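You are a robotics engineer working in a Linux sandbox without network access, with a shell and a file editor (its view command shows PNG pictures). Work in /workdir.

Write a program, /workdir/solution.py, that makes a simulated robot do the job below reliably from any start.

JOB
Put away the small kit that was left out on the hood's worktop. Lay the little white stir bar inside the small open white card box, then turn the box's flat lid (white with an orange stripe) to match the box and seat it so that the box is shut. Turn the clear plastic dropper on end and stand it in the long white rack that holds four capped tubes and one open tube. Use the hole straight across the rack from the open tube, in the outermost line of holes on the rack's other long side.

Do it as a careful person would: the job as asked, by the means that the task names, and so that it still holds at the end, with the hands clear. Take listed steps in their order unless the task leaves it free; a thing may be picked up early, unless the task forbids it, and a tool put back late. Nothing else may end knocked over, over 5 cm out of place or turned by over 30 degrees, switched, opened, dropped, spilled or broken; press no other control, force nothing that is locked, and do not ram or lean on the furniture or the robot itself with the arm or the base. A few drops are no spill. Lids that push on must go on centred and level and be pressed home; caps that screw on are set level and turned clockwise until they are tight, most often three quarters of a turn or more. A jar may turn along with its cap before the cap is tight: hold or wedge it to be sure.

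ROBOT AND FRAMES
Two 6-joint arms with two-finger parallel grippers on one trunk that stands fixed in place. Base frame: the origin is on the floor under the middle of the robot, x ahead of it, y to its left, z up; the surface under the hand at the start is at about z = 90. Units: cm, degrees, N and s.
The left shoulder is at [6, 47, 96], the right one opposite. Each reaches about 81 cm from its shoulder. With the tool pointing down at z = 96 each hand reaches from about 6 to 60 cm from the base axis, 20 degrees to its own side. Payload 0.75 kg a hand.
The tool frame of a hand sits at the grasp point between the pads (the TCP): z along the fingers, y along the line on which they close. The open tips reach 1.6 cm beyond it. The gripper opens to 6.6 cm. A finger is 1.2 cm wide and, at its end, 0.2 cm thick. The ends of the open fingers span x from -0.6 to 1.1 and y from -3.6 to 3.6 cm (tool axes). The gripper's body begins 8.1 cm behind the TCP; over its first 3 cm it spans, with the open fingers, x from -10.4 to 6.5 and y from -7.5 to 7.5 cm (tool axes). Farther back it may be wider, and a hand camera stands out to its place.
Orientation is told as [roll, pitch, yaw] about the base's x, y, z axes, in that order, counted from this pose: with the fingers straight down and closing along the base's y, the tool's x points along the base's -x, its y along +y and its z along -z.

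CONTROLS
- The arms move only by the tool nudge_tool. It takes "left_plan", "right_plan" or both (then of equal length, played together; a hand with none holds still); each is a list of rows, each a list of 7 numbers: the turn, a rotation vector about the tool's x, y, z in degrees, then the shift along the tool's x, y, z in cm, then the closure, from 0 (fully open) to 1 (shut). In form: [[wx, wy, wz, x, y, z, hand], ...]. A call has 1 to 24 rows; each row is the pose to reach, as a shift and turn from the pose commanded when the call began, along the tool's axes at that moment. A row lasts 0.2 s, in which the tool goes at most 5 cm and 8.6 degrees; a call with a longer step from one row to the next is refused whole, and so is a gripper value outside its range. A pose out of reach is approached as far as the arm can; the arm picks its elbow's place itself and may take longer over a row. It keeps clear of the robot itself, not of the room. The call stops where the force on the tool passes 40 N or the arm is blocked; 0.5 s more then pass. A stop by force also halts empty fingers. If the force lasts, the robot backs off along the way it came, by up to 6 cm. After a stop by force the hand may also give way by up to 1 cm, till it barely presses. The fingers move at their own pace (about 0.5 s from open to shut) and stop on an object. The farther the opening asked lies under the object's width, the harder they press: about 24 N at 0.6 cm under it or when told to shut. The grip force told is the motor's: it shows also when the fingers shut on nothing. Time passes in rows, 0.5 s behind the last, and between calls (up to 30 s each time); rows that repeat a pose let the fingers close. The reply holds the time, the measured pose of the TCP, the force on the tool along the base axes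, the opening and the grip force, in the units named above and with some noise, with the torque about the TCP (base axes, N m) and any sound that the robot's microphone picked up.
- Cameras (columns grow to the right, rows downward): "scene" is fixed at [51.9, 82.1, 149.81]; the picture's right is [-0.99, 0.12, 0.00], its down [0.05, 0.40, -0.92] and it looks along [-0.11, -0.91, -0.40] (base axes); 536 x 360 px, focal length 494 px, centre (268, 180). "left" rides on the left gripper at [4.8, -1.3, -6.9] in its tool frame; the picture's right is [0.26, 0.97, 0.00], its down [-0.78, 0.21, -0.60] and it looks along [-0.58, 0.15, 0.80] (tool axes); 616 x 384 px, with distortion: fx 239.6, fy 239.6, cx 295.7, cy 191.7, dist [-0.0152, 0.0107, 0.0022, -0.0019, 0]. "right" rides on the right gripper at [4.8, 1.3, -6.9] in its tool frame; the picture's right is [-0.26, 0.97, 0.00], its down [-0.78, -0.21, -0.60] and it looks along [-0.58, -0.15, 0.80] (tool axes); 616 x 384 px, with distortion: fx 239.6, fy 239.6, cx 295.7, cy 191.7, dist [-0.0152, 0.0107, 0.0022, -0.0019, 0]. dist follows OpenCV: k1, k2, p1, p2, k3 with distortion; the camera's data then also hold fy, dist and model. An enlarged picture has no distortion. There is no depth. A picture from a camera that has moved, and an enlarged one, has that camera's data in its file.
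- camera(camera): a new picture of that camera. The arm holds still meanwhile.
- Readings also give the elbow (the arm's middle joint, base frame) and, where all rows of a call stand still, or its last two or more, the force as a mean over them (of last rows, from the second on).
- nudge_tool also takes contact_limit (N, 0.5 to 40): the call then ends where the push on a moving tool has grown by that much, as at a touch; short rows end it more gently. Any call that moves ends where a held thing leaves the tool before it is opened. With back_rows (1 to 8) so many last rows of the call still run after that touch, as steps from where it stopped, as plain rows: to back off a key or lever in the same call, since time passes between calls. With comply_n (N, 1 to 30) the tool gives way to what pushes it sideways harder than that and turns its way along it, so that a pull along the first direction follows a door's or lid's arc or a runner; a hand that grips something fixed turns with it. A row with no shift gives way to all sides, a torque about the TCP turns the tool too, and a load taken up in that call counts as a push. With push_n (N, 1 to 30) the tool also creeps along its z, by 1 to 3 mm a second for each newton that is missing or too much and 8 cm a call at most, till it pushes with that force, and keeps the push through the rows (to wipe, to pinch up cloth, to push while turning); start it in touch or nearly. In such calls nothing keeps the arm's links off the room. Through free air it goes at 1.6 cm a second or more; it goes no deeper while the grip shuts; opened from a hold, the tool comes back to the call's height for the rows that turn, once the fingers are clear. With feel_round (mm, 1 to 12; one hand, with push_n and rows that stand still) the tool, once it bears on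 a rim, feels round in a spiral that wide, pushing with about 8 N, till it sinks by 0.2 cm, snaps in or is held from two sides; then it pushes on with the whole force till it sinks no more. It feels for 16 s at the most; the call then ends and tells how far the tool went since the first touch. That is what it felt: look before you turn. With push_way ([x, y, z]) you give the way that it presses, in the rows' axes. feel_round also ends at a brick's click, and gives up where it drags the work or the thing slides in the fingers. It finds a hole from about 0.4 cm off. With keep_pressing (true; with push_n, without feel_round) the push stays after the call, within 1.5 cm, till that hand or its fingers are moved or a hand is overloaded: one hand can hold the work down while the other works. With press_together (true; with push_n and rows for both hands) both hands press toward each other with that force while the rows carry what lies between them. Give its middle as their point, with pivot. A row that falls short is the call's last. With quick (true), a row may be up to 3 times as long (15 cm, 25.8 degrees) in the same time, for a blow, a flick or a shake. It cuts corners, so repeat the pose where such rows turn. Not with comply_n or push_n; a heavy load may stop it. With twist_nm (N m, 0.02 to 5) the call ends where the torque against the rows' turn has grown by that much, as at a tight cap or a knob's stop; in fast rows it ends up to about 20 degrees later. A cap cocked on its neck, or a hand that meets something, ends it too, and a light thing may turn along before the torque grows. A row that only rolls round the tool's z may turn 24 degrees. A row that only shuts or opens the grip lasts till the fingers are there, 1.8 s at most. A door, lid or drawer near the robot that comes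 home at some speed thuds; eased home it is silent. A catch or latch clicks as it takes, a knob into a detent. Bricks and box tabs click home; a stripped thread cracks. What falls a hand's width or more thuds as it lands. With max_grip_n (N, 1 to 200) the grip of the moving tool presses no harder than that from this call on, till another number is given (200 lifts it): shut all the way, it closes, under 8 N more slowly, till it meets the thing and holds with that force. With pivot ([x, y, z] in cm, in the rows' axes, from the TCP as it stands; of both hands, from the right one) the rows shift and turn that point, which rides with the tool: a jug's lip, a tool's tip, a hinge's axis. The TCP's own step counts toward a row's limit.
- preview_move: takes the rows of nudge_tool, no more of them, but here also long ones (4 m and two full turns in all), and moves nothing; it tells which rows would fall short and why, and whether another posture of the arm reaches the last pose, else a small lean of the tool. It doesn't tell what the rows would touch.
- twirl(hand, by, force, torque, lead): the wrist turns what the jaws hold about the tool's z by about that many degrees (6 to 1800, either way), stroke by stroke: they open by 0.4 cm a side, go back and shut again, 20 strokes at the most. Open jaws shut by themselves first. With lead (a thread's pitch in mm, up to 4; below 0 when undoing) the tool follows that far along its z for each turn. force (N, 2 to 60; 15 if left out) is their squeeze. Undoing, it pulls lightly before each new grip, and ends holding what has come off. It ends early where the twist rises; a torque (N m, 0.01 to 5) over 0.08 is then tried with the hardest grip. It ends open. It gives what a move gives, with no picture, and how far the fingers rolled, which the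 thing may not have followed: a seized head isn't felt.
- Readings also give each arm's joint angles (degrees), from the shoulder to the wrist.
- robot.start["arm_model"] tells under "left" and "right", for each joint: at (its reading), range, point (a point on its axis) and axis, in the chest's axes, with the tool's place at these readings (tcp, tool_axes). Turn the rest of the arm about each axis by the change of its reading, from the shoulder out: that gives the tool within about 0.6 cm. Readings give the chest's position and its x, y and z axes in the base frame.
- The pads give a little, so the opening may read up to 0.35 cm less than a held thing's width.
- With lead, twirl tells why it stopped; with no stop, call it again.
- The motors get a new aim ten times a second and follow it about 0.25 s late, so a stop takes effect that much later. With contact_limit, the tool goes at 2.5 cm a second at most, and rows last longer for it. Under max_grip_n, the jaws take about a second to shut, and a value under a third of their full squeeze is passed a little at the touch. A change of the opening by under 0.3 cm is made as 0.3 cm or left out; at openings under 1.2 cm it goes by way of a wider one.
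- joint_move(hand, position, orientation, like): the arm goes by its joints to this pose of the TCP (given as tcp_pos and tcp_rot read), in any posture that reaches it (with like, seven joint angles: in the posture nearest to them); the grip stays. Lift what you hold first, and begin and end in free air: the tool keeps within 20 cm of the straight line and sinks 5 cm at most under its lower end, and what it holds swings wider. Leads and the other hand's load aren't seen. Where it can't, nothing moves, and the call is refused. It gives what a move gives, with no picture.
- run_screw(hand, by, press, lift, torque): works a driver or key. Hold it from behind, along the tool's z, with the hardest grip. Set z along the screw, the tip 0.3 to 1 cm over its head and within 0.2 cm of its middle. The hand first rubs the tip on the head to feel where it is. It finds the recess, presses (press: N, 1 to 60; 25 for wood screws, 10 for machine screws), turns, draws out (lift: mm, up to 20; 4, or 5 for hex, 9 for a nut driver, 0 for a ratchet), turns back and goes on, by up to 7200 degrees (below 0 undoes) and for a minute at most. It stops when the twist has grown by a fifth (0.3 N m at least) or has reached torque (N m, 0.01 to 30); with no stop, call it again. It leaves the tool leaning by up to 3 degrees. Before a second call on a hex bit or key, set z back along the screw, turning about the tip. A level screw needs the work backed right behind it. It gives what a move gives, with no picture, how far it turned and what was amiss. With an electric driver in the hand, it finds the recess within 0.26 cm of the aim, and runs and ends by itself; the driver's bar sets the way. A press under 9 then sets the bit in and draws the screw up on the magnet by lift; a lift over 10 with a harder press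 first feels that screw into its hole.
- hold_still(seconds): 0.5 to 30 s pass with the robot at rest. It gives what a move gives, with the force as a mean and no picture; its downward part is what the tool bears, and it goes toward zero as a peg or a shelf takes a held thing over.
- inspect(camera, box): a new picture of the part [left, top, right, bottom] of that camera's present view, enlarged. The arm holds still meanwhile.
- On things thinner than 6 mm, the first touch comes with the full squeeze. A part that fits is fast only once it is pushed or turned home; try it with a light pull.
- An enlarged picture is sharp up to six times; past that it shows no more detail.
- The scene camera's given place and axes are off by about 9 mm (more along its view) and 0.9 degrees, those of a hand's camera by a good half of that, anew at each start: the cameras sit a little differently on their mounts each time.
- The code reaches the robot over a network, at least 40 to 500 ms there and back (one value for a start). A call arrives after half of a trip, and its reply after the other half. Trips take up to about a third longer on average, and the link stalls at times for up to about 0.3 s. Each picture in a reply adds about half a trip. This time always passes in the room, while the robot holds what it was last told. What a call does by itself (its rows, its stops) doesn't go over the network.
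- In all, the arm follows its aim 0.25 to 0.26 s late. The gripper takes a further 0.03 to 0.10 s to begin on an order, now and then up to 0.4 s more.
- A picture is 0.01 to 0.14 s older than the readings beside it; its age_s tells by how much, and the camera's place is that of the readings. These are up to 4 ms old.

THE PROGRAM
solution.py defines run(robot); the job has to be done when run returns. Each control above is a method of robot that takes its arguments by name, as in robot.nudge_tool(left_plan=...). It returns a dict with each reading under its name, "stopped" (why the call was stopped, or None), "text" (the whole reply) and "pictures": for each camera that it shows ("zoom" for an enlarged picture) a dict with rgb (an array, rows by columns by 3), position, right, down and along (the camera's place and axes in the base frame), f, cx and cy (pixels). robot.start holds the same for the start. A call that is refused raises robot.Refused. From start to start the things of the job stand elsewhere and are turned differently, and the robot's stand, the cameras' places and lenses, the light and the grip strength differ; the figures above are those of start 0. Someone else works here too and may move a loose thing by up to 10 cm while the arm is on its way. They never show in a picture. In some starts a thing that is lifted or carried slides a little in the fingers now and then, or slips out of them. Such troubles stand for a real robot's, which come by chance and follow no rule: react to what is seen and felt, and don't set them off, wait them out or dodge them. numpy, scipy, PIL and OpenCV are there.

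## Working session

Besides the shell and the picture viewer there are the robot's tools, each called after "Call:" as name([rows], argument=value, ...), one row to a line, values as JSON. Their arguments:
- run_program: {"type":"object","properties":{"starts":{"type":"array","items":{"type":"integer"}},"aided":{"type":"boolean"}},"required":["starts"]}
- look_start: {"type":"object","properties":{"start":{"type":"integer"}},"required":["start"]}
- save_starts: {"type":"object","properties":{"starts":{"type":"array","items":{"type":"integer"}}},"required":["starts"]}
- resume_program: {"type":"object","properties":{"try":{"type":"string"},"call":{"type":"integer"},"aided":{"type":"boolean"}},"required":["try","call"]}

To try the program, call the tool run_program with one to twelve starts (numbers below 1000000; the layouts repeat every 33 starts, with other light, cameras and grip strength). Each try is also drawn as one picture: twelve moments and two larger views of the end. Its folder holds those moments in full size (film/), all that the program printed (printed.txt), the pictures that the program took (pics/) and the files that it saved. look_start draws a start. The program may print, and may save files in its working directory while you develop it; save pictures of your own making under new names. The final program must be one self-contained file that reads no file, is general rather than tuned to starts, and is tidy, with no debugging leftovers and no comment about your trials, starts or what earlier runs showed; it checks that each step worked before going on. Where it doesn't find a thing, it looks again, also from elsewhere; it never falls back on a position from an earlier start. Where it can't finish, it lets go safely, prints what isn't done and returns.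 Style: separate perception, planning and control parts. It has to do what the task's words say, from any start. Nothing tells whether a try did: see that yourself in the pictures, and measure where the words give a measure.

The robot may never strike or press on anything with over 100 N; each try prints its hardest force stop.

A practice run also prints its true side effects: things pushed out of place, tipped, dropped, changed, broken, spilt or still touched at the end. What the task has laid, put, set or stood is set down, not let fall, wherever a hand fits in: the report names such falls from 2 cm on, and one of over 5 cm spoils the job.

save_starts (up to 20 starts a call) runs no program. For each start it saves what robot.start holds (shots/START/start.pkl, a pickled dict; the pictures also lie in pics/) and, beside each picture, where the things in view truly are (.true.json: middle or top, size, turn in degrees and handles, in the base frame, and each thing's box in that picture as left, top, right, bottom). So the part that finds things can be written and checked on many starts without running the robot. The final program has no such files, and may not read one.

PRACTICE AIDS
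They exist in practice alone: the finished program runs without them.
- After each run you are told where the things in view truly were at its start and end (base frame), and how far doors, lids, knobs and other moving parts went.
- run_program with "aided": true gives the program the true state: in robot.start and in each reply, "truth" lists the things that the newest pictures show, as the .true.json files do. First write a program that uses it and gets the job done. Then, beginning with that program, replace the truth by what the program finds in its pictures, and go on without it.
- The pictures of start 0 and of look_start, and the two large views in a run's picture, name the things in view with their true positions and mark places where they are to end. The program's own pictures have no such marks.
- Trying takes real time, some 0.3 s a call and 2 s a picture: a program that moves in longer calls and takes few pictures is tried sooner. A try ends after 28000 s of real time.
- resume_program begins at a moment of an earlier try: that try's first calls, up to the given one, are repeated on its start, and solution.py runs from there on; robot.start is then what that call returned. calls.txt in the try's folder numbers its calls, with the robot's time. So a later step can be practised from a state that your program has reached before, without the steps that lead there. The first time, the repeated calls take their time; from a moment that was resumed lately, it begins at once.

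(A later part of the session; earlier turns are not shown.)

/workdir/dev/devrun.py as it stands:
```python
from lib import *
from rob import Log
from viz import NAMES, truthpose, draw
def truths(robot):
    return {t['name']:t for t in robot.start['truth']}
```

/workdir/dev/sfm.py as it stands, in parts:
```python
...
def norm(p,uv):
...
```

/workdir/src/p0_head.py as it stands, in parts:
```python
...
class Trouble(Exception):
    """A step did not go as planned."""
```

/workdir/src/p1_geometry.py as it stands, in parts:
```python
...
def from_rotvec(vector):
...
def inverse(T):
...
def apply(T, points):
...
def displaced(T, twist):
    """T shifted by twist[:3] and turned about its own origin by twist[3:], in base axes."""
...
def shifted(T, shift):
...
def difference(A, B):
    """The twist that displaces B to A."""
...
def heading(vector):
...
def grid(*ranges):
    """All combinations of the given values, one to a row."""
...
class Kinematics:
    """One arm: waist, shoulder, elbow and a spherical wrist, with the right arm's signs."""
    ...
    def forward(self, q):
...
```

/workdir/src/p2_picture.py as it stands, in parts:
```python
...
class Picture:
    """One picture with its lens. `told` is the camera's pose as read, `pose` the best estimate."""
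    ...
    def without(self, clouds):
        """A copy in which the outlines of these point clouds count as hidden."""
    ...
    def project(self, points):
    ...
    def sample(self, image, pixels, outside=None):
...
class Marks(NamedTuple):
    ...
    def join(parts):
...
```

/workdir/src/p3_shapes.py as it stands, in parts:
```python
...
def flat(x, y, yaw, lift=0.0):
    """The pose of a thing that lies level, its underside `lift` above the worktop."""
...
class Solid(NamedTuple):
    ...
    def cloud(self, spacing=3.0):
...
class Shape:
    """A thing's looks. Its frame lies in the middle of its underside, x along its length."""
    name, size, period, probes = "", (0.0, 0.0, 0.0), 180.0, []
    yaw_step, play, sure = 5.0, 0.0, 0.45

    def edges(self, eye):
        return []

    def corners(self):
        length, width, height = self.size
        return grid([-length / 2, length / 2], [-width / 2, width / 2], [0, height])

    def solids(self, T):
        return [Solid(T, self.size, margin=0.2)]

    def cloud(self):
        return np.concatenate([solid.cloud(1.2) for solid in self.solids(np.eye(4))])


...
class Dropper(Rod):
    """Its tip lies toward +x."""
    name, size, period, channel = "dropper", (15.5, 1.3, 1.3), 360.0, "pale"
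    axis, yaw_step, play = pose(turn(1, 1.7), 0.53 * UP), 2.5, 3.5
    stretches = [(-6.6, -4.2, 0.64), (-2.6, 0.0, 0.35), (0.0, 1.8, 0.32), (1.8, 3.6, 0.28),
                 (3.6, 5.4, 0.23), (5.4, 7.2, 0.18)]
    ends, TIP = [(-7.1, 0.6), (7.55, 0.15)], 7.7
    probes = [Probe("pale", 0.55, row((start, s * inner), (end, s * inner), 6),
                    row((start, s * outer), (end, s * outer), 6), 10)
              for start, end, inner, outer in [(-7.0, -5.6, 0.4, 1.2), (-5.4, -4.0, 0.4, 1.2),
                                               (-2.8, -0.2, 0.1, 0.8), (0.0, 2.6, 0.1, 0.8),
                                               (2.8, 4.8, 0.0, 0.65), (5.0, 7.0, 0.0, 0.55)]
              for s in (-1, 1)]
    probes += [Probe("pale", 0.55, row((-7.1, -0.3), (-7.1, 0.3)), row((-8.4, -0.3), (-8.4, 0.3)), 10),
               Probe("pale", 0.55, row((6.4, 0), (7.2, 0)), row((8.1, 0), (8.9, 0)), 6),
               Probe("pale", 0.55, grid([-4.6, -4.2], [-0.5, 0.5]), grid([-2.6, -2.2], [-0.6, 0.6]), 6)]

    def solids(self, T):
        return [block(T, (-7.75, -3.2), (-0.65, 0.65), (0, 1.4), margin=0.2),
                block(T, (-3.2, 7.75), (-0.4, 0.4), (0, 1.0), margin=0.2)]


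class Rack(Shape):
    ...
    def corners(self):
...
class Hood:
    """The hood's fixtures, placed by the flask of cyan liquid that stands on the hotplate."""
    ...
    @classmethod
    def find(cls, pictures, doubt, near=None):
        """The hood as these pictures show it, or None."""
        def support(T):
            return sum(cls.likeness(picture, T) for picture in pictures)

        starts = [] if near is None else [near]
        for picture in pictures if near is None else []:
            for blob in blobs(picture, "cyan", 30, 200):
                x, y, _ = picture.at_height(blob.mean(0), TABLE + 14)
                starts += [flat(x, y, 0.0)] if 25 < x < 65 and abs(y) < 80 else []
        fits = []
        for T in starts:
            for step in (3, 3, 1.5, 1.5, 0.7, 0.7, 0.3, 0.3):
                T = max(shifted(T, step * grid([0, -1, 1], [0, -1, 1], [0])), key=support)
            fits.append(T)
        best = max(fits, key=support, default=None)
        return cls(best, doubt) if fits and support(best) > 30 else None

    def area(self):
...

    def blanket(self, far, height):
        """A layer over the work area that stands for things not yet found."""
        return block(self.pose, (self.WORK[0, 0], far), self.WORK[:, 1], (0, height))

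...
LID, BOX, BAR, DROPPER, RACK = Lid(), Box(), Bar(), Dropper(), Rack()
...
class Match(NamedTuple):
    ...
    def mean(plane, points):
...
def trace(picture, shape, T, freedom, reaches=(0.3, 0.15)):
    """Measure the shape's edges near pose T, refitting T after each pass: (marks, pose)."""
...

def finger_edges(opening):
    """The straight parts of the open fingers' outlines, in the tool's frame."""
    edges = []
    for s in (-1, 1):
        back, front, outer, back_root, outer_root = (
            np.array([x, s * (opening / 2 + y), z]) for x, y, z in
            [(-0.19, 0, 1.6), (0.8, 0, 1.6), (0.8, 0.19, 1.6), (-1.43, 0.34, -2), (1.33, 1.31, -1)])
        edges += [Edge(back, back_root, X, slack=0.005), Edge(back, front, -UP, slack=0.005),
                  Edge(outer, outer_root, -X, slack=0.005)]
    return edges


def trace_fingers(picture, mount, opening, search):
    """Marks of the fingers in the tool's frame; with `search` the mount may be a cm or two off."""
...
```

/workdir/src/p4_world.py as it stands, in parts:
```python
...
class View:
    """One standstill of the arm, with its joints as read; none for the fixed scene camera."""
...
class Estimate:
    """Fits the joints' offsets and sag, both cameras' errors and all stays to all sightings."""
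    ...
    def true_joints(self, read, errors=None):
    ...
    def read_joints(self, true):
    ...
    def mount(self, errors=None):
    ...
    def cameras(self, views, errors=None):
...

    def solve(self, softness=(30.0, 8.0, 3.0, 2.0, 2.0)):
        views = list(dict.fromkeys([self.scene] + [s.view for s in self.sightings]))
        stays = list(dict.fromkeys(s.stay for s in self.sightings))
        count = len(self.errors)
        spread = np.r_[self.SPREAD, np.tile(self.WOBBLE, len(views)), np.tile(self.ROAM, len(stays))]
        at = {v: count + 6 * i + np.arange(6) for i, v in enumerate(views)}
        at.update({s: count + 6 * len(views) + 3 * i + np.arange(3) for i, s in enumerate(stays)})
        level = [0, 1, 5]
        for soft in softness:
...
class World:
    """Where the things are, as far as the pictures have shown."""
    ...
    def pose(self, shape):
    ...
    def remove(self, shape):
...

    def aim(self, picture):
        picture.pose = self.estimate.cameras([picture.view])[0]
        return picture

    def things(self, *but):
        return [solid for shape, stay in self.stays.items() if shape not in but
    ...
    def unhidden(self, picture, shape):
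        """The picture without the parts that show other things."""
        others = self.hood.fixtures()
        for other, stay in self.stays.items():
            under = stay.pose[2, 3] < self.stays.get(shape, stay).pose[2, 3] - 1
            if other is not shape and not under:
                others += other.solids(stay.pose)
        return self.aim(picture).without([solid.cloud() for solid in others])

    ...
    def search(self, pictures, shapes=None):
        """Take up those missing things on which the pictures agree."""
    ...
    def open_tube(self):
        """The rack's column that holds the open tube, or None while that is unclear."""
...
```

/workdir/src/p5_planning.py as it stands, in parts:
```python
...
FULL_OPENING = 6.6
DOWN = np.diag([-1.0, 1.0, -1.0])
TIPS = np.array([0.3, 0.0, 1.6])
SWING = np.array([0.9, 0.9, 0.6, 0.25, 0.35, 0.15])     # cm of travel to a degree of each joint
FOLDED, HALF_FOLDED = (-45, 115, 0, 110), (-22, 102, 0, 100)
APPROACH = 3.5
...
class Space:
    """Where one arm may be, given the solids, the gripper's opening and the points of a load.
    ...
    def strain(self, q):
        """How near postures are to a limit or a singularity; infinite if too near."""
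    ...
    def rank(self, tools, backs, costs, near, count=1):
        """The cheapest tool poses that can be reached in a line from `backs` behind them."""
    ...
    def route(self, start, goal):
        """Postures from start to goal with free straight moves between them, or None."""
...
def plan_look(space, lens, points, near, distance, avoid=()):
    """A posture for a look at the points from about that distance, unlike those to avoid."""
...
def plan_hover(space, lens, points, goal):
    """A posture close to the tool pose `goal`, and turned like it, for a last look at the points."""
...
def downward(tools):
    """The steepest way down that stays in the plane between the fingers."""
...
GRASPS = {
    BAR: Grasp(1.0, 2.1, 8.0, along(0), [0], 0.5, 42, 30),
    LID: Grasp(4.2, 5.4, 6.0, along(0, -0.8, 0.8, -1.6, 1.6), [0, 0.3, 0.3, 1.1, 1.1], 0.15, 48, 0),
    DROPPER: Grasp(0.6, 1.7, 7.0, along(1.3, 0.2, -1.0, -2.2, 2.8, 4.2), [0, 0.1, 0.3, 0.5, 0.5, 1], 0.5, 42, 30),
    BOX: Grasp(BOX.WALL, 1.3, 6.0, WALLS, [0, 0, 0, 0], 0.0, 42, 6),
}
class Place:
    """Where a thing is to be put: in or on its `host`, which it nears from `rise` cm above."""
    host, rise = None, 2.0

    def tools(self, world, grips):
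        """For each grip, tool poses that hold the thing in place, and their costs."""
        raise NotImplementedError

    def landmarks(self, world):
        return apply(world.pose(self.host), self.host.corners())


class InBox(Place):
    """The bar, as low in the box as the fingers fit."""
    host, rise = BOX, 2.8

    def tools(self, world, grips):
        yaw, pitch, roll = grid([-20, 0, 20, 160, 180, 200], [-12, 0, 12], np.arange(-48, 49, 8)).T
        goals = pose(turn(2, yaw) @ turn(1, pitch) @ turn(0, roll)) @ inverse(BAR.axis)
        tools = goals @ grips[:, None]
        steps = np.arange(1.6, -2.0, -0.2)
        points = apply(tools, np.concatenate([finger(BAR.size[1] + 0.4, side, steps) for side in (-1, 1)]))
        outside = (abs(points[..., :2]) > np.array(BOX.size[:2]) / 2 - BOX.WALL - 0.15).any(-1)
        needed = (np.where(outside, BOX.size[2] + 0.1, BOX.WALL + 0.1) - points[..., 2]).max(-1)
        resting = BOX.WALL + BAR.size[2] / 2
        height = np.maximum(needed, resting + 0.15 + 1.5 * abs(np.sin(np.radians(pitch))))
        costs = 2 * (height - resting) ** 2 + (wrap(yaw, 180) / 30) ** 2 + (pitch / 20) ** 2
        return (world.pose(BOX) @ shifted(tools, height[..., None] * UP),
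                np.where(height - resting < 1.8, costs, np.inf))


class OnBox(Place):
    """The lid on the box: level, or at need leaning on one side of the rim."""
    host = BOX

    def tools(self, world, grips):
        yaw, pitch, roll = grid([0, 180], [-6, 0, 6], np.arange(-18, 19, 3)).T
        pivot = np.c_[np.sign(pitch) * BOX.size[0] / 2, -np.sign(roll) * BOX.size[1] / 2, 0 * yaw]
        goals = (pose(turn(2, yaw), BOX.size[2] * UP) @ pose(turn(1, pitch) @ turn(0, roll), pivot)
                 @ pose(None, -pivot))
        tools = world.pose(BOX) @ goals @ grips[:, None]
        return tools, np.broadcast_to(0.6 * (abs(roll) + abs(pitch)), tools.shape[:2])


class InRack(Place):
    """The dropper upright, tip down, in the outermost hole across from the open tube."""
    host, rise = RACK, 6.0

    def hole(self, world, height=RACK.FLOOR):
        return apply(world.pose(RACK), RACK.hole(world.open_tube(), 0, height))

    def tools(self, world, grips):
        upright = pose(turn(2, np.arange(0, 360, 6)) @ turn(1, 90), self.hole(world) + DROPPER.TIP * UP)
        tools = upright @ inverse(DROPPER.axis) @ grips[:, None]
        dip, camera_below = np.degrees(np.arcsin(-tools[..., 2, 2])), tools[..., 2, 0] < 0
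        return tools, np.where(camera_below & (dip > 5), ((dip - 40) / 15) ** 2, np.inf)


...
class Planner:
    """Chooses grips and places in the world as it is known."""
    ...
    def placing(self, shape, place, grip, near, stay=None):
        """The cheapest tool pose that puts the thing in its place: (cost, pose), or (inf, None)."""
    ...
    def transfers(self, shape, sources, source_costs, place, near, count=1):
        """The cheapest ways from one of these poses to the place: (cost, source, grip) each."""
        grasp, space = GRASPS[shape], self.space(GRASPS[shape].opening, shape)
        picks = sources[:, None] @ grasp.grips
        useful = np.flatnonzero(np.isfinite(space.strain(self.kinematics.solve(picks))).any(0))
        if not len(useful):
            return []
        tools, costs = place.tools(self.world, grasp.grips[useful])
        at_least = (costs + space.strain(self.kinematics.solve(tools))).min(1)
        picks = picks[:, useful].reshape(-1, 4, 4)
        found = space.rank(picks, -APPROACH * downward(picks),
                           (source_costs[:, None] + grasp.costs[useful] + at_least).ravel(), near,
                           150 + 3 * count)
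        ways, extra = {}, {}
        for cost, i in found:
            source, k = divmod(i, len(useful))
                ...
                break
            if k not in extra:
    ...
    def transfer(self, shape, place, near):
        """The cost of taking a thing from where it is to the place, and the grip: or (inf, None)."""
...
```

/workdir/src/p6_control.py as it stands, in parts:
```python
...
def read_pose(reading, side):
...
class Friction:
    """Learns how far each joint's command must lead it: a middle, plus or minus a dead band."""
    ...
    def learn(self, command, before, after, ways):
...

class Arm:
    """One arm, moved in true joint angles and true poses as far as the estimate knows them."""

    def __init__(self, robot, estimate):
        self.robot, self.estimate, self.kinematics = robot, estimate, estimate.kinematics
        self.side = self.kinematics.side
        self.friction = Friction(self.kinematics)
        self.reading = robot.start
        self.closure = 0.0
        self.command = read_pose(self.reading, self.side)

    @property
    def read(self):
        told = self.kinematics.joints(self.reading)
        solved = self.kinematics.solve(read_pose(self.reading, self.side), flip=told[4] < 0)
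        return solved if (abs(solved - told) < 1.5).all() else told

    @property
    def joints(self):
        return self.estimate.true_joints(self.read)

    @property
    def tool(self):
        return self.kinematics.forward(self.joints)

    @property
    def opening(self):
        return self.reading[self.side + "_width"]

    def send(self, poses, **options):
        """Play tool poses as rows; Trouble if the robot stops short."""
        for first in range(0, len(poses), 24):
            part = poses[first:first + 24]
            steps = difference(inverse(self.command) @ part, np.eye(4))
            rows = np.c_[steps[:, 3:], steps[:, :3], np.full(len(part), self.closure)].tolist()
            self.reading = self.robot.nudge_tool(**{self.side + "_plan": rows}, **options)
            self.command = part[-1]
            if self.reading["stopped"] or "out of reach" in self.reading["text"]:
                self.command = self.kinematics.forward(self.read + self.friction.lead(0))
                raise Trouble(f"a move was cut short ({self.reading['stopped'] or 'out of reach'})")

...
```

```bash
cd /workdir && python - <<'E'
p='src/p5_planning.py'; s=open(p).read()
old=s[s.index("        picks = sources[:, None] @ grasp.grips\n"):s.index("        ways, extra = {}, {}")]
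new='''        at_least = np.concatenate([
            (costs + space.strain(self.kinematics.solve(tools))).min(1)
            for tools, costs in (place.tools(self.world, part) for part in np.array_split(grasp.grips, 20))])
        useful = np.argsort(grasp.costs + at_least)[:40 + 2000 // len(sources)]
        picks, at_least = (sources[:, None] @ grasp.grips[useful]).reshape(-1, 4, 4), at_least[useful]
        found = space.rank(picks, -APPROACH * downward(picks),
                           (source_costs[:, None] + grasp.costs[useful] + at_least).ravel(), near,
                           150 + 6 * count)
'''
s=s.replace(old,new)
open(p,'w').write(s)

p='src/p6_control.py'; s=open(p).read()
i=s.index('class Arm:')
s=s[:i]+'''class Arm:
    """One arm, moved in true joint angles and true poses as far as the estimate knows them."""

    def __init__(self, robot, estimate):
        self.robot, self.estimate, self.kinematics = robot, estimate, estimate.kinematics
        self.side = self.kinematics.side
        self.friction = Friction(self.kinematics)
        self.reading = robot.start
        self.closure = 0.0
        self.command = read_pose(self.reading, self.side)

    @property
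    def read(self):
        told = self.kinematics.joints(self.reading)
        solved = self.kinematics.solve(read_pose(self.reading, self.side), flip=told[4] < 0)
        return solved if (abs(solved - told) < 1.5).all() else told

    @property
    def joints(self):
        return self.estimate.true_joints(self.read)

    @property
    def tool(self):
        return self.kinematics.forward(self.joints)

    @property
    def opening(self):
        return self.reading[self.side + "_width"]

    def call(self, control, **arguments):
        """Use one of the robot's controls; Trouble if it is refused or stops short."""
        try:
            self.reading = getattr(self.robot, control)(**arguments)
        except self.robot.Refused as refusal:
            raise Trouble(f"a move was refused ({refusal})") from refusal
        if self.reading["stopped"] or "out of reach" in self.reading["text"]:
            self.command = self.kinematics.forward(self.read + self.friction.lead(0))
            raise Trouble(f"a move was cut short ({self.reading['stopped'] or 'out of reach'})")

    def synchronise(self):
        """Command the pose that holds the arm where it is, so that the command is known."""
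        self.command = self.kinematics.forward(self.read + self.friction.lead(0))
        angles = Rotation.from_matrix(self.command[:3, :3] @ DOWN).as_euler("xyz", degrees=True)
        self.call("joint_move", hand=self.side, position=self.command[:3, 3].tolist(),
                  orientation=angles.tolist(), like=list(self.reading[self.side + "_joint angles"]))

    def send(self, poses, **options):
        """Play commanded tool poses as rows."""
        for first in range(0, len(poses), 24):
            part = poses[first:first + 24]
            steps = difference(inverse(self.command) @ part, np.eye(4))
            rows = np.c_[steps[:, 3:], steps[:, :3], np.full(len(part), self.closure)].tolist()
            self.call("nudge_tool", **{self.side + "_plan": rows}, **options)
            self.command = part[-1]

    def follow(self, way, pace=2.5, learn=True, corners=True):
        """Go through these postures, about `pace` cm to a row, leading each joint's friction."""
        before = last = self.read
        ways, postures = np.zeros(6), []
        for goal in self.estimate.read_joints(np.asarray(way)):
            step = difference(*self.kinematics.forward([goal, last]))
            length = max(np.linalg.norm(step[:3]), 0.4 * np.linalg.norm(step[3:]),
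                         0.5 * abs(goal - last) @ SWING)
            ways = np.where(abs(goal - last) > 0.08, np.sign(goal - last), 0.0)
            postures += postures[-1:] if corners else []
            postures += list(np.linspace(last, goal, 2 + int(length / pace))[1:]
                             + self.friction.lead(ways))
            last = goal
        poses = [self.command]
        for goal in self.kinematics.forward(postures + postures[-1:]):
            step = difference(goal, poses[-1])
            count = 1 + int(max(np.linalg.norm(step[:3]) / 4.5, np.linalg.norm(step[3:]) / 8))
            poses += list(displaced(poses[-1], np.arange(1, count + 1)[:, None] / count * step))
        self.send(np.array(poses[1:]))
        if learn:
            self.friction.learn(postures[-1], before, self.read, ways)

    def line(self, goal, pace=0.8, learn=True):
        """Go straight to a tool pose."""
        step = difference(goal, self.tool)
        count = 1 + int(np.linalg.norm(step[:3]) / 2.5)
        way = self.kinematics.solve(
            displaced(self.tool, np.arange(1, count + 1)[:, None] / count * step))
        if not np.isfinite(way).all() or abs(way[0] - self.joints).max() > 45:
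            raise Trouble("a straight move is out of reach")
        self.follow(way, pace, learn, corners=False)

    def miss(self, goal, point=TIPS):
        """How far a point of the tool is from its place in the goal pose, and the turn left."""
        return np.r_[apply(goal, point) - apply(self.tool, point), difference(goal, self.tool)[3:]]

    def settle(self, goal, within=0.08, point=TIPS, tries=5):
        """Go to a pose and correct until the point is there, above all sideways."""
        for _ in range(tries):
            self.line(goal)
            miss = self.miss(goal, point)
            if np.linalg.norm(miss[:3] * [1, 1, 0.3]) < within and np.linalg.norm(miss[3:]) < 1.0:
                return

    def touch(self, goal, way, point=TIPS, beyond=1.0):
        """Creep along `way` through the goal until something bears; the height left above the goal."""
        for depth in np.arange(-0.25, beyond, 0.25):
            before = self.miss(goal, point)[2]
            self.line(shifted(goal, depth * way), pace=0.4, learn=False)
            if depth > 0 and self.miss(goal, point)[2] - before < 0.08:
                break
        return -self.miss(goal, point)[2]

    def grip(self, opening, force=None):
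        """Move the fingers and wait for them."""
        self.closure = float(np.clip(1 - opening / FULL_OPENING, 0, 1))
        self.send(np.repeat(self.command[None], 5, axis=0), **({"max_grip_n": force} if force else {}))


class Cameras:
    """The pictures of one arm's hand camera and of the scene camera."""

    def __init__(self, robot, estimate):
        self.robot, self.estimate, self.side = robot, estimate, estimate.kinematics.side

    def hand(self):
        picture = Picture(self.robot.camera(camera=self.side)["pictures"][self.side])
        picture.view = View(self.estimate.kinematics.solve(picture.told @ inverse(self.estimate.told_mount)))
        return self.estimate.aim(picture)

    def scene(self):
        picture = Picture(self.robot.camera(camera="scene")["pictures"]["scene"])
        picture.view = self.estimate.scene
        return self.estimate.aim(picture)

    def closer(self, picture, points, pad=14):
        """An enlarged picture of the part that shows these points; None if that gains little."""
        pixels, size = picture.project(points), np.array([picture.width, picture.height])
        low, high = np.clip([pixels.min(0) - pad, pixels.max(0) + pad], 0, size)
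        half = size / 2 * max(1 / 6, *((high - low) / size))
        if half[0] > size[0] / 3 or (high <= low).any():
            return None
        middle = np.clip((low + high) / 2, half, size - half)
        reply = self.robot.inspect(camera="scene" if picture.view.joints is None else self.side,
                                   box=[int(v) for v in np.r_[middle - half, middle + half]])
        enlarged = Picture(reply["pictures"]["zoom"])
        enlarged.view = picture.view
        return self.estimate.aim(enlarged)
'''
open(p,'w').write(s)

p='src/p4_world.py'; s=open(p).read()
s=s.replace('''    def aim(self, picture):
        picture.pose = self.estimate.cameras([picture.view])[0]
        return picture

''','')
s=s.replace('''    def solve(self, softness=''','''    def aim(self, picture):
        picture.pose = self.cameras([picture.view])[0]
        return picture

    def solve(self, softness=''')
s=s.replace('self.aim(picture)','self.estimate.aim(picture)')
open(p,'w').write(s)
E
cat > src/p7_job.py <<'E'
# ----------------------------------------------------------------------------------------------
# The job: looking, picking, placing and checking
# ----------------------------------------------------------------------------------------------

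class Load(NamedTuple):
    """A thing in the fingers: its pose in the tool's frame, and the opening that it keeps."""
    shape: Shape
    pose: np.ndarray
    width: float


class Job:
    ATTEMPTS = 5

    def __init__(self, robot):
        self.pictures = {name: Picture(data) for name, data in robot.start["pictures"].items()}
        self.arms = {side: Arm(robot, self.first_estimate(robot.start, side)) for side in ("left", "right")}
        self.robot, self.load, self.looks = robot, None, []
        self.arm = self.cameras = self.world = self.planner = None

    def first_estimate(self, start, side):
        picture = self.pictures[side]
        estimate = Estimate(Kinematics(start, side), inverse(read_pose(start, side)) @ picture.told,
                            self.pictures["scene"].told)
        estimate.fingers = trace_fingers(picture, estimate.mount(), FULL_OPENING, search=True)
        estimate.solve()
        return estimate

    def prepare(self):
        """Find the hood, fold the idle arm away and find the things."""
        hood = Hood.find(list(self.pictures.values()), 3.0)
        if hood is None:
            raise Trouble("the hood's hotplate is not in sight")
        idle, busy = ("right", "left") if hood.area()[:, 1].mean() > 25 else ("left", "right")
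        for side in (idle, busy):
            self.arm = self.arms[side]
            self.world = World(self.arm.estimate, hood)
            self.arm.synchronise()
            if side == idle:
                self.fold()
        self.cameras = Cameras(self.robot, self.arm.estimate)
        self.planner = Planner(self.arm.kinematics, self.world)
        self.find(*self.world.missing)
        for shape in (RACK, RACK, DROPPER, LID, BOX):
            self.study(shape)

    # Moving

    def space(self):
        load = np.zeros((0, 3)) if self.load is None else apply(self.load.pose, self.load.shape.cloud())
        return Space(self.arm.kinematics, self.world.solids(), self.arm.opening, load)

    def travel(self, posture):
        way = self.space().route(self.arm.joints, posture)
        if way is None:
            raise Trouble("no free way was found")
        self.arm.follow(way[1:], pace=2.5 if self.load is None else 1.8)

    def go(self, tool):
        self.travel(self.arm.kinematics.solve(tool))

    def fold(self):
        waist, *_, roll = self.arm.joints
        self.travel(np.array([waist, *FOLDED, np.clip(roll, -90, 90)]))

    # Looking

    def lens(self):
        """The hand camera as it sits on the tool."""
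        lens = copy.copy(self.pictures[self.arm.side])
        lens.pose, lens.free = self.arm.estimate.mount(), np.ones_like(lens.free)
        return lens

    def unloaded(self, picture):
        """The picture without the part that shows the load."""
        if self.load is None:
            return picture
        return picture.without([solid.cloud(1.2) for solid in
                                self.load.shape.solids(self.arm.tool @ self.load.pose)])

    def observe(self, shape):
        """Update the world from where the hand is, and tell whether the thing was seen."""
        picture = self.cameras.hand()
        seen = self.world.follow(self.unloaded(picture))
        if shape in self.world.stays:
            enlarged = self.cameras.closer(picture, apply(self.world.pose(shape), shape.corners()))
            seen += self.world.follow(self.unloaded(enlarged), [shape]) if enlarged else []
        return shape in seen

    def face(self, points, distance):
        """Bring the hand camera to a fresh view of the points."""
        posture = plan_look(self.space(), self.lens(), points, self.arm.joints, distance, self.looks[-6:])
        self.looks.append(posture)
        self.travel(posture)

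    def study(self, shape):
        self.find(shape)
        self.face(apply(self.world.pose(shape), shape.corners()), 20.0 if shape is RACK else 17.0)
        return self.observe(shape)

    def find(self, *shapes):
        """Look over the worktop, again and from other places if need be, until the things are found."""
        world = self.world
        for _ in range(3):
            if not set(shapes) & set(world.missing):
                return
            pictures = []
            for points in world.hood.patches(with_rack=RACK in world.missing):
                self.face(points, 24.0)
                pictures.append(self.unloaded(self.cameras.hand()))
                world.follow(pictures[-1])
            world.search(pictures, [LID, RACK, BOX])
            if world.hood.doubt:
                world.hood = Hood.find([world.estimate.aim(p) for p in pictures], 0.0,
                                       world.hood.pose) or world.hood
            world.search(pictures)
        lost = [shape.name for shape in shapes if shape in world.missing]
        if lost:
            raise Trouble(f"the {lost[0]} was not found")

    def watch_load(self):
        """Check that the load is still held, and measure how it sits in the fingers."""
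        shape, held, width = self.load
        if self.arm.opening < 0.5 * width:
            raise Trouble(f"the {shape.name} has left the fingers")
        picture = self.cameras.hand()
        picture.pose = self.arm.estimate.mount()
        self.load = Load(shape, trace_held(picture, shape, held), width)

    # Picking and placing

    def pick(self, shape, place):
        """Take the thing with a grip that suits its place."""
        arm, grasp = self.arm, GRASPS[shape]
        for _ in range(4):
            self.find(shape, *[place.host] if place.host else [])
            stay = self.world.stays[shape]
            _, grip = self.planner.transfer(shape, place, arm.joints)
            if grip is None:
                raise Trouble(f"no grip takes the {shape.name} to its place")
            way = downward(stay.pose @ grip)
            arm.grip(FULL_OPENING if shape is LID else 4.0)
            self.travel(plan_hover(self.space(), self.lens(), apply(stay.pose, shape.corners()),
                                   shifted(stay.pose @ grip, -2 * way)))
            if not self.observe(shape) or self.world.stays.get(shape) is not stay:
                continue
            arm.grip(grasp.opening)
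            self.go(shifted(stay.pose @ grip, -APPROACH * way))
            self.observe(shape)
            if self.world.stays.get(shape) is stay:
                break
        else:
            raise Trouble(f"the {shape.name} could not be seen from close by")
        goal = stay.pose @ grip
        arm.settle(shifted(goal, -1.8 * way))
        arm.settle(shifted(goal, -0.7 * way))
        left = arm.touch(goal, way)
        print("touch", left, arm.miss(goal))
        arm.grip(0.0, grasp.force)
        held = inverse(arm.tool) @ shifted(stay.pose, left * UP)
        self.load = Load(shape, centred(held, apply(grip, TIPS)), grasp.width)
        self.world.remove(shape)
        print("width", arm.opening)
        arm.line(shifted(goal, -APPROACH * way), learn=False)
        self.watch_load()

    def aim_load(self, place, keep=None):
        _, goal = self.planner.placing(self.load.shape, place, inverse(self.load.pose), self.arm.joints, keep)
        if goal is None:
            raise Trouble(f"the {self.load.shape.name} cannot be brought to its place as it is held")
        return goal

    def put(self, place):
        """Carry the load to its place, set it down and back off."""
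        arm, shape, host = self.arm, self.load.shape, place.host
        for _ in range(4):
            self.find(*[host] if host else [])
            stay, goal = self.world.stays.get(host), self.aim_load(place)
            if host:
                self.travel(plan_hover(self.space(), self.lens(), place.landmarks(self.world),
                                       shifted(goal, place.rise * UP)))
                if not self.observe(host) or self.world.stays.get(host) is not stay:
                    continue
                goal = self.aim_load(place, goal)
            self.go(shifted(goal, place.rise * UP))
            self.watch_load()
            if host:
                self.observe(host)
            if self.world.stays.get(host) is stay:
                break
        else:
            raise Trouble(f"the {host.name} could not be seen from close by")
        goal, point = self.aim_load(place, goal), apply(self.load.pose, shape.lead)
        for height in place.steps:
            arm.settle(shifted(goal, height * UP), point=point)
        if place.bears:
            print("touch", arm.touch(goal, -UP, point), arm.miss(goal, point))
        resting = place.resting(self.world, goal @ self.load.pose)
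        arm.grip(self.load.width + place.release)
        self.load = None
        arm.line(shifted(arm.tool, place.retreat(arm.tool)), learn=False)
        if resting is not None:
            self.world.put(shape, resting)

    def move(self, shape, place):
        self.find(shape, place.host)
        cost, _ = self.planner.transfer(shape, place, self.arm.joints)
        if cost > 4 and shape is DROPPER:
            stopover = self.planner.stopover(shape, place, self.arm.joints)
            if stopover and self.planner.transfer(shape, stopover, self.arm.joints)[0] + 1 < cost:
                self.pick(shape, stopover)
                self.put(stopover)
        self.pick(shape, place)
        self.put(place)


def run(robot):
    job = Job(robot)
    job.prepare()
    job.move(BAR, InBox())
    job.study(BOX)
    job.move(LID, OnBox())
    job.study(LID)
    job.study(LID)
    job.move(DROPPER, InRack())
    job.study(RACK)
    job.study(RACK)
    job.fold()
E
python - <<'E'
p='/workdir/src/p3_shapes.py'; s=open(p).read()
s=s.replace('''    yaw_step, play, sure = 5.0, 0.0, 0.45
''','''    yaw_step, play, sure, lead = 5.0, 0.0, 0.45, np.zeros(3)
''')
s=s.replace('''    ends, TIP = [(-7.1, 0.6), (7.55, 0.15)], 7.7
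''','''    ends, TIP = [(-7.1, 0.6), (7.55, 0.15)], 7.7
    lead = apply(axis, TIP * X)
''')
s=s.replace('''    def blanket(self, far, height):''','''    def patches(self, with_rack):
        """Parts of the worktop, each as points, that one picture apiece can cover."""
        parts = [((-14, -1), (10, 25)), ((-14, -1), (25, 40)), ((-2, 11), (25, 40)), ((-2, 11), (10, 25))]
        patches = [grid(np.linspace(*x, 3), np.linspace(*y, 3), [0]) for x, y in parts]
        patches += [grid([14, 22], [11, 18, 25], [5, 10])] if with_rack else []
        return [apply(self.pose, patch) for patch in patches]

    def blanket(self, far, height):''')
s=s.replace('''def finger_edges(opening):''','''def scores(picture, shape, poses):
    """The mean vote of the shape's probes at each of these poses; a hidden probe's vote is small."""
    total = 0.0
    for channel, height, inner, outer, contrast in shape.probes:
        points = np.r_[inner, outer]
        pixels = picture.project(apply(poses, np.c_[points, np.full(len(points), height)]))
        values = picture.sample(picture.channel(channel), pixels)
        excess = values[:, :len(inner)].mean(1) - values[:, len(inner):].mean(1)
        shown = (picture.sample(picture.free, pixels, outside=0) > 0.99).all(1)
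        total = total + np.where(shown, excess / (abs(excess) + contrast), 0.25)
    return total / len(shape.probes)


def centred(held, pinched):
    """A held thing's pose in the tool's frame, once the fingers have drawn this point between them."""
    across = held[:3, np.argmax(abs(held[1, :2]))]
    axis = np.cross(across, Y * np.sign(across[1]))
    rotation = from_rotvec(np.degrees(axis[2]) * UP) @ held[:3, :3]
    return pose(rotation, apply(held, pinched) * [1, 0, 1] - rotation @ pinched)


def trace_held(picture, shape, held):
    """The pose of a thing between the fingers, near `held`; the picture is placed in the tool's frame."""
    marks, T = trace(picture, shape, held, [0.3, 0.03, 0.2, 0.5, 3.0, 1.0], (0.4, 0.25, 0.15))
    print("held", len(marks.sigma), difference(T, held).round(2), scores(picture, shape, np.array([held, T])))
    return T


def finger_edges(opening):''')
open(p,'w').write(s)
p='/workdir/src/p5_planning.py'; s=open(p).read()
s=s.replace('''    host, rise = None, 2.0
''','''    host, rise, steps, bears, release = None, 2.0, (0.8,), True, 1.0
''')
s=s.replace('''        return apply(world.pose(self.host), self.host.corners())
''','''        return apply(world.pose(self.host), self.host.corners())

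    def resting(self, world, T):
        """Where a thing that is let go in pose T comes to lie."""
        return flat(*T[:2, 3], heading(T[:, 0]))

    def retreat(self, tool):
        return -APPROACH * downward(tool)
''')
s=s.replace('''    host, rise = BOX, 2.8
''','''    host, rise, steps, bears, release = BOX, 2.8, (1.5, 0.0), False, 0.4

    def resting(self, world, T):
        return None
''')
s=s.replace('''    host = BOX

''','''    host, release = BOX, 1.2

    def resting(self, world, T):
        return flat(*T[:2, 3], heading(T[:, 0]), BOX.size[2])

''')
s=s.replace('''    host, rise = RACK, 6.0
''','''    host, rise, steps, release = RACK, 6.0, (5.5, 3.2, 0.8), 1.8

    def landmarks(self, world):
        return apply(world.pose(RACK), grid([-4, 0, 4], [-4, 0], [5.2]) + X * RACK.hole(world.open_tube(), 0))

    def resting(self, world, T):
        return None

    def retreat(self, tool):
        return -5.0 * tool[:3, 2]
''')
open(p,'w').write(s)
E
cat > dev/build.py <<'E'
import glob,sys
parts=[open(f).read().strip('\n') for f in sorted(glob.glob('/workdir/src/p*.py'))]
s='\n\n\n'.join(parts)+'\n'
if 'final' not in sys.argv: s+='\n\n'+open('/workdir/dev/tail.py').read()
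open('/workdir/solution.py','w').write(s); compile(s,'solution.py','exec'); print(len(s.splitlines()),'lines')
E
cat > dev/tail.py <<'E'
import pickle, time, traceback
np.set_printoptions(suppress=True, linewidth=170, precision=2)
_run = run
class _Log:
    def __init__(s, robot): s.r = robot; s.log = [('start', {}, robot.start)]; s.Refused = robot.Refused; s.start = robot.start; s.notes = []; s.truth = {}
    def __getattr__(s, n):
        def f(**k):
            r = getattr(s.r, n)(**k); s.log.append((n, k, r))
            for t in r.get('truth', []) or []: s.truth[t['name']] = t
            return r
        return f
_L = None
_lines = []
def print(*a):
    _lines.append(f'[{len(_L.log)-1}] ' + ' '.join(str(np.round(x, 2)) if isinstance(x, (float, np.ndarray)) else str(x) for x in a))
def _wrap(cls, name, after=None):
    f = getattr(cls, name)
    def g(self, *a, **k):
        if after is None: print('>', name, *[getattr(x, 'name', type(x).__name__) for x in a])
        r = f(self, *a, **k)
        if after: after(self, a, r)
        return r
    setattr(cls, name, g)
def _note(job, a, r):
    w = job.world
    _L.notes.append(dict(call=len(_L.log)-1, errors=job.arm.estimate.errors.copy(), stays={s.name: t.pose.copy() for s, t in w.stays.items()}, hood=w.hood.pose,
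                         load=job.load and (job.load.shape.name, job.load.pose), tool=job.arm.tool, side=job.arm.side))
def _obs(job, a, r): _note(job, a, r); print('  observe', a[0].name, r, 'missing', [s.name for s in job.world.missing])
for _n in ('pick', 'put', 'study', 'fold'): _wrap(Job, _n)
_wrap(Job, 'observe', _obs); _wrap(Job, 'watch_load', _note)
_wrap(World, 'put', lambda w, a, r: print('  world.put', a[0].name, a[1][:3, 3], heading(a[1][:, 0])))
_wrap(World, 'lose', lambda w, a, r: print('  world.lose', a[0].name))
def run(robot):
    global _L
    import builtins
    _L = _Log(robot); t0 = time.process_time()
    try: _run(_L)
    except Exception: print(traceback.format_exc()); builtins.print(traceback.format_exc()[-400:])
    finally:
        pickle.dump(_L.log, open('log.pkl', 'wb')); pickle.dump(_L.notes, open('notes.pkl', 'wb')); open('trace.txt', 'w').write('\n'.join(_lines) + '\n')
        builtins.print('\n'.join(l[:150] for l in _lines if l.split('] ', 1)[1][:1].isupper())[-500:], f'cpu {time.process_time()-t0:.0f}s calls {len(_L.log)}')
E
python dev/build.py
```

```text
1901 lines
```

Call:
run_program(starts=[1,16], aided=true)

```text
start 1: the program ran to its end; ended at 307 s after 168 calls; force stops 0; side effects: none; picture: runs/007_start1/film.png
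truly, at the start (base frame, cm): stir bar middle [36.7, -6.6, 90.5], turned -83.0 degrees; indicator paper box middle [47.9, -13.3, 91.3], turned -154.0 degrees; dropper middle [45.1, 0.0, 90.7], turned 95.0 degrees; sample rack front hole top [60.2, -11.5, 90.5], turned -92.0 degrees; heat knob middle [32.9, -26.5, 96.6], turned to 0.0 degrees (shut 0.0, open 270.0); large flask middle [44.8, -31.0, 110.1], turned -104.0 degrees; thermometer middle [44.8, -31.4, 116.6], turned -135.0 degrees; stir knob middle [32.9, -36.0, 96.6], turned to 90.0 degrees (shut 0.0, open 270.0); box lid middle [38.0, 0.0, 90.1], turned -90.0 degrees; rubber stopper middle [61.0, 22.0, 103.7], turned -60.0 degrees; hotplate stirrer middle [41.3, -31.2, 115.0], turned -90.0 degrees; small flask middle [61.0, 22.0, 96.8], turned -60.0 degrees; hotplate power switch middle [39.9, -39.3, 92.9], turned to 11.0 degrees (shut -11.0, open 11.0); mixer switch middle [65.1, 32.6, 92.9], turned to -11.0 degrees (shut -11.0, open 11.0); tube cap middle [65.7, -19.3, 99.9], turned -115.0 degrees; sample rack middle [63.1, -10.7, 92.6], turned -92.0 degrees
truly, at the end (base frame, cm): indicator paper box middle [48.0, -13.2, 91.3], turned -154.0 degrees; dropper middle [61.3, -10.3, 97.5], turned -138.0 degrees; sample rack front hole top [60.2, -11.5, 90.5], turned -92.0 degrees; stir knob middle [32.9, -36.0, 96.6], turned to 90.0 degrees (shut 0.0, open 270.0); heat knob middle [32.9, -26.5, 96.6], turned to 0.0 degrees (shut 0.0, open 270.0); hotplate power switch middle [39.9, -39.3, 92.9], turned to 11.0 degrees (shut -11.0, open 11.0); large flask middle [44.8, -31.0, 110.1], turned -104.0 degrees; thermometer middle [44.8, -31.4, 116.6], turned -135.0 degrees; hotplate stirrer middle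 [41.3, -31.2, 115.0], turned -90.0 degrees
truly, parts that move: heat knob turns from 0 (shut) to 270 (open) degrees: 0 at the start, 0 to 0 on the way, 0 at the end; stir knob turns from 0 (shut) to 270 (open) degrees: 90 at the start, 90 to 90 on the way, 90 at the end; hotplate power switch turns from -11 (shut) to 11 (open) degrees: 11 at the start, 11 to 11 on the way, 11 at the end; mixer switch turns from -11 (shut) to 11 (open) degrees: -11 at the start, -11 to -11 on the way, -11 at the end
 cpu 34s calls 169

start 16: the program ran to its end; ended at 184 s after 96 calls; force stops 0; side effects: ph box/cap is still touched; picture: runs/007_start16/film.png
truly, at the start (base frame, cm): stir bar middle [37.2, -13.3, 90.5], turned -77.0 degrees; indicator paper box middle [47.8, -19.7, 91.3], turned 33.0 degrees; dropper middle [54.2, -6.2, 90.7], turned 76.0 degrees; sample rack front hole top [65.2, -16.5, 90.5], turned -92.0 degrees; heat knob middle [37.9, -31.5, 96.6], turned to 0.0 degrees (shut 0.0, open 270.0); thermometer middle [49.8, -36.4, 116.6], turned -135.0 degrees; large flask middle [49.8, -36.0, 110.1], turned -104.0 degrees; stir knob middle [37.9, -41.0, 96.6], turned to 90.0 degrees (shut 0.0, open 270.0); hotplate stirrer middle [46.3, -36.2, 115.0], turned -90.0 degrees; box lid middle [43.0, -5.0, 90.1], turned -90.0 degrees; small beaker middle [65.0, 41.0, 93.6], turned -125.0 degrees; teaspoon middle [63.5, 60.5, 90.7], turned -84.0 degrees; battery balance tare key middle [70.1, 49.0, 93.6], slid to -0.0 (shut 0.0, open 0.2); rubber stopper middle [66.0, 17.0, 103.7], turned -60.0 degrees; mixer switch middle [70.1, 27.6, 92.9], turned to -11.0 degrees (shut -11.0, open 11.0); medium beaker middle [68.0, 73.0, 94.8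], turned -62.0 degrees
truly, at the end (base frame, cm): stir bar middle [48.0, -19.6, 90.9], turned 33.0 degrees; indicator paper box middle [47.8, -19.7, 91.3], turned 33.0 degrees; dropper middle [54.2, -6.2, 90.7], turned 76.0 degrees; sample rack front hole top [65.2, -16.5, 90.5], turned -92.0 degrees; box lid middle [45.6, -16.3, 96.4], turned -148.0 degrees; heat knob middle [37.9, -31.5, 96.6], turned to 0.0 degrees (shut 0.0, open 270.0); hotplate stirrer middle [46.3, -36.2, 115.0], turned -90.0 degrees; large flask middle [49.8, -36.0, 110.1], turned -104.0 degrees; sample rack middle [68.1, -15.7, 92.6], turned -92.0 degrees; tube cap middle [70.9, -18.6, 99.9], turned -120.0 degrees; blank tube middle [70.9, -16.7, 94.5], turned -90.0 degrees; tube cap middle [70.8, -20.5, 99.9], turned -105.0 degrees; tube cap middle [70.8, -22.4, 99.9], turned -70.0 degrees; tube cap middle [70.7, -24.3, 99.9], turned -115.0 degrees; sample tube middle [70.7, -24.3, 95.3], turned -115.0 degrees; thermometer middle [49.8, -36.4, 116.6], turned -135.0 degrees
truly, parts that move: heat knob turns from 0 (shut) to 270 (open) degrees: 0 at the start, 0 to 0 on the way, 0 at the end; stir knob turns from 0 (shut) to 270 (open) degrees: 90 at the start, 90 to 90 on the way, 90 at the end; battery balance tare key slides from 0 (shut) to 2 (open) mm: -0 at the start, -0 to -0 on the way, -0 at the end; mixer switch turns from -11 (shut) to 11 (open) degrees: -11 at the start, -11 to -11 on the way, -11 at the end
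solution.py", line 1852, in run
    job.move(LID, OnBox())
    ~~~~~~~~^^^^^^^^^^^^^^
  File "solution.py", line 1844, in move
    self.put(place)
    ~~~~~~~~^^^^^^^
  File "solution.py", line 1880, in g
    r = f(self, *a, **k)
  File "solution.py", line 1822, in put
    raise Trouble(f"the {host.name} could not be seen from close by")
<run_path>.Trouble: the box could not be seen from close by

[96] Traceback (most recent call last):
  File "solution.py", line 1897, in run
    try: _run(_L)
         ~~~~^^^^
  File "solution.py", line 1852, i cpu 25s calls 97
```

```bash
cd /workdir && cat runs/007_start1/trace.txt | cut -c1-170; echo; tail -n +12 runs/007_start16/trace.txt | head -42| cut -c1-170; ls runs/007_start1/pics | tr '\n' ' '
```

```text
[1] > fold
[17]   world.put lid [37.97  1.46 90.  ] -90.0
[17]   world.put rack [ 62.69 -11.53  90.  ] -92.0
[17]   world.put box [ 47.39 -13.84  90.  ] 25.0
[17]   world.put dropper [44.89 -0.61 90.  ] 95.0
[17]   world.put stir bar [36.33 -6.86 90.  ] 96.0
[17] > study rack
[20]   observe rack True missing []
[20] > study rack
[25]   observe rack True missing []
[25] > study dropper
[27]   observe dropper True missing []
[27] > study lid
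[30]   observe lid True missing []
[30] > study box
[33]   observe box True missing []
[33] > pick stir bar InBox
[37]   observe stir bar True missing []
[41]   observe stir bar True missing []
[46] touch 0.1 [-0.04 -0.06 -0.1  -0.44  0.24 -0.17]
[47] width 0.9
[49] held 4 [ 0.13  0.   -0.29  0.   -3.48 -0.05] [0.26 0.35]
[49] > put InBox
[53]   observe box True missing []
[55] held 4 [ 0.07  0.   -0.14  0.   -1.51 -0.02] [0.29 0.29]
[57]   observe box True missing []
[63] > study box
[66]   observe box True missing []
[66] > pick lid OnBox
[70]   observe lid True missing []
[74]   observe lid True missing []
[81] touch 0.13 [-0.04 -0.02 -0.13 -0.44 -0.   -0.02]
[82] width 4.16
[84] held 16 [-0.02 -0.01  0.1   0.14 -0.35 -0.15] [0.59 0.59]
[84] > put OnBox
[87]   observe box False missing []
[90]   observe box False missing []
[93]   observe box False missing []
[96]   observe box True missing []
[98] held 16 [ 0.01  0.01 -0.01  0.08  0.11  0.03] [0.61 0.61]
[100]   observe box False missing []
[105] touch -0.05 [-0.2  -0.12  0.05 -0.34  0.66 -0.02]
[107]   world.put lid [ 47.49 -13.86  92.7 ] -154.77
[107] > study lid
[111]   observe lid True missing []
[111] > study lid
[113]   world.lose dropper
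[114]   observe lid True missing ['dropper']
[123]   world.put dropper [44.74 -0.55 90.  ] 93.8
[123] > pick dropper InRack
[126]   observe dropper True missing []
[129]   observe dropper True missing []
[134] touch 0.11 [-0.06 -0.03 -0.11 -0.35 -0.02  0.02]
[135] width 0.68
[137] held 20 [-0.14 -0.01 -0.05 -0.03 -1.62  0.13] [0.48 0.48]
[137] > put InRack
[141]   observe rack True missing []
[143] held 14 [-0.23 -0.03 -0.03 -0.12  1.23  0.22] [0.27 0.28]
[144]   observe rack False missing []
[157] touch 0.35 [-0.24 -0.07 -0.35  0.07  0.82 -0.28]
[159] > study rack
[162]   observe rack True missing []
[162] > study rack
[166]   observe rack True missing []
[166] > fold

[28]   observe dropper True missing []
[28] > study lid
[32]   observe lid True missing []
[32] > study box
[36]   observe box True missing []
[36] > pick stir bar InBox
[40]   observe stir bar True missing []
[44]   observe stir bar True missing []
[49] touch -0.01 [-0.05  0.01  0.01 -0.25  0.02 -0.13]
[50] width 0.92
[52] held 4 [-0.03  0.   -0.35  0.   -3.37 -0.06] [0.28 0.27]
[52] > put InBox
[56]   observe box True missing []
[58] held 4 [ 0.05  0.   -0.11  0.   -1.14 -0.02] [0.32 0.32]
[60]   observe box True missing []
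[65] > study box
[68]   observe box True missing []
[68] > pick lid OnBox
[72]   observe lid True missing []
[76]   observe lid True missing []
[81] touch 0.04 [-0.04  0.05 -0.04 -0.05  0.1  -0.06]
[82] width 4.16
[84] held 16 [ 0.   -0.01  0.05  0.22 -0.16 -0.21] [0.6 0.6]
[84] > put OnBox
[87]   observe box False missing []
[90]   observe box False missing []
[93]   observe box False missing []
[96]   observe box False missing []
[96] Traceback (most recent call last):
  File "solution.py", line 1897, in run
    try: _run(_L)
         ~~~~^^^^
  File "solution.py", line 1852, in run
    job.move(LID, OnBox())
    ~~~~~~~~^^^^^^^^^^^^^^
  File "solution.py", line 1844, in move
    self.put(place)
    ~~~~~~~~^^^^^^^
  File "solution.py", line 1880, in g
    r = f(self, *a, **k)
  File "solution.py", line 1822, in put
    raise Trouble(f"the {host.name} could not be seen from close by")
000_left.json 000_left.png 000_right.json 000_right.png 000_scene.json 000_scene.png 008_right.json 008_right.png 012_right.json 012_right.png 016_right.json 016_right.png 018_right.json 018_right.png 022_right.json 022_right.png 025_right.json 025_right.png 026_zoom.json 026_zoom.png 032_right.json 032_right.png 033_zoom.json 033_zoom.png 035_right.json 035_right.png 038_right.json 038_right.png 039_zoom.json 039_zoom.png 042_right.json 042_right.png 043_zoom.json 043_zoom.png 047_right.json 047_right.png 048_zoom.json 048_zoom.png 052_right.json 052_right.png 053_zoom.json 053_zoom.png 063_right.json 063_right.png 067_right.json 067_right.png 068_zoom.json 068_zoom.png 070_right.json 070_right.png 071_right.json 071_right.png 072_zoom.json 072_zoom.png 082_right.json 082_right.png 083_zoom.json 083_zoom.png 087_right.json 087_right.png 088_zoom.json 088_zoom.png 091_right.json 091_right.png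 092_zoom.json 092_zoom.png 104_right.json 104_right.png 106_right.json 106_right.png 107_zoom.json 107_zoom.png 110_right.json 110_right.png 111_zoom.json 111_zoom.png 113_right.json 113_right.png 114_zoom.json 114_zoom.png 116_right.json 116_right.png 117_zoom.json 117_zoom.png 119_right.json 119_right.png 120_right.json 120_right.png 121_zoom.json 121_zoom.png 133_right.json 133_right.png 134_zoom.json 134_zoom.png 136_right.json 136_right.png 137_zoom.json 137_zoom.png 139_right.json 139_right.png 143_right.json 143_right.png 145_right.json 145_right.png 147_right.json 147_right.png 151_right.json 151_right.png 154_right.json 154_right.png 163_right.json 163_right.png 167_right.json 167_right.png 168_zoom.json 168_zoom.png 170_right.json 170_right.png 171_right.json 171_right.png 190_right.json 190_right.png 191_zoom.json 191_zoom.png 194_right.json 194_right.png 195_zoom.json 195_zoom.png 
```

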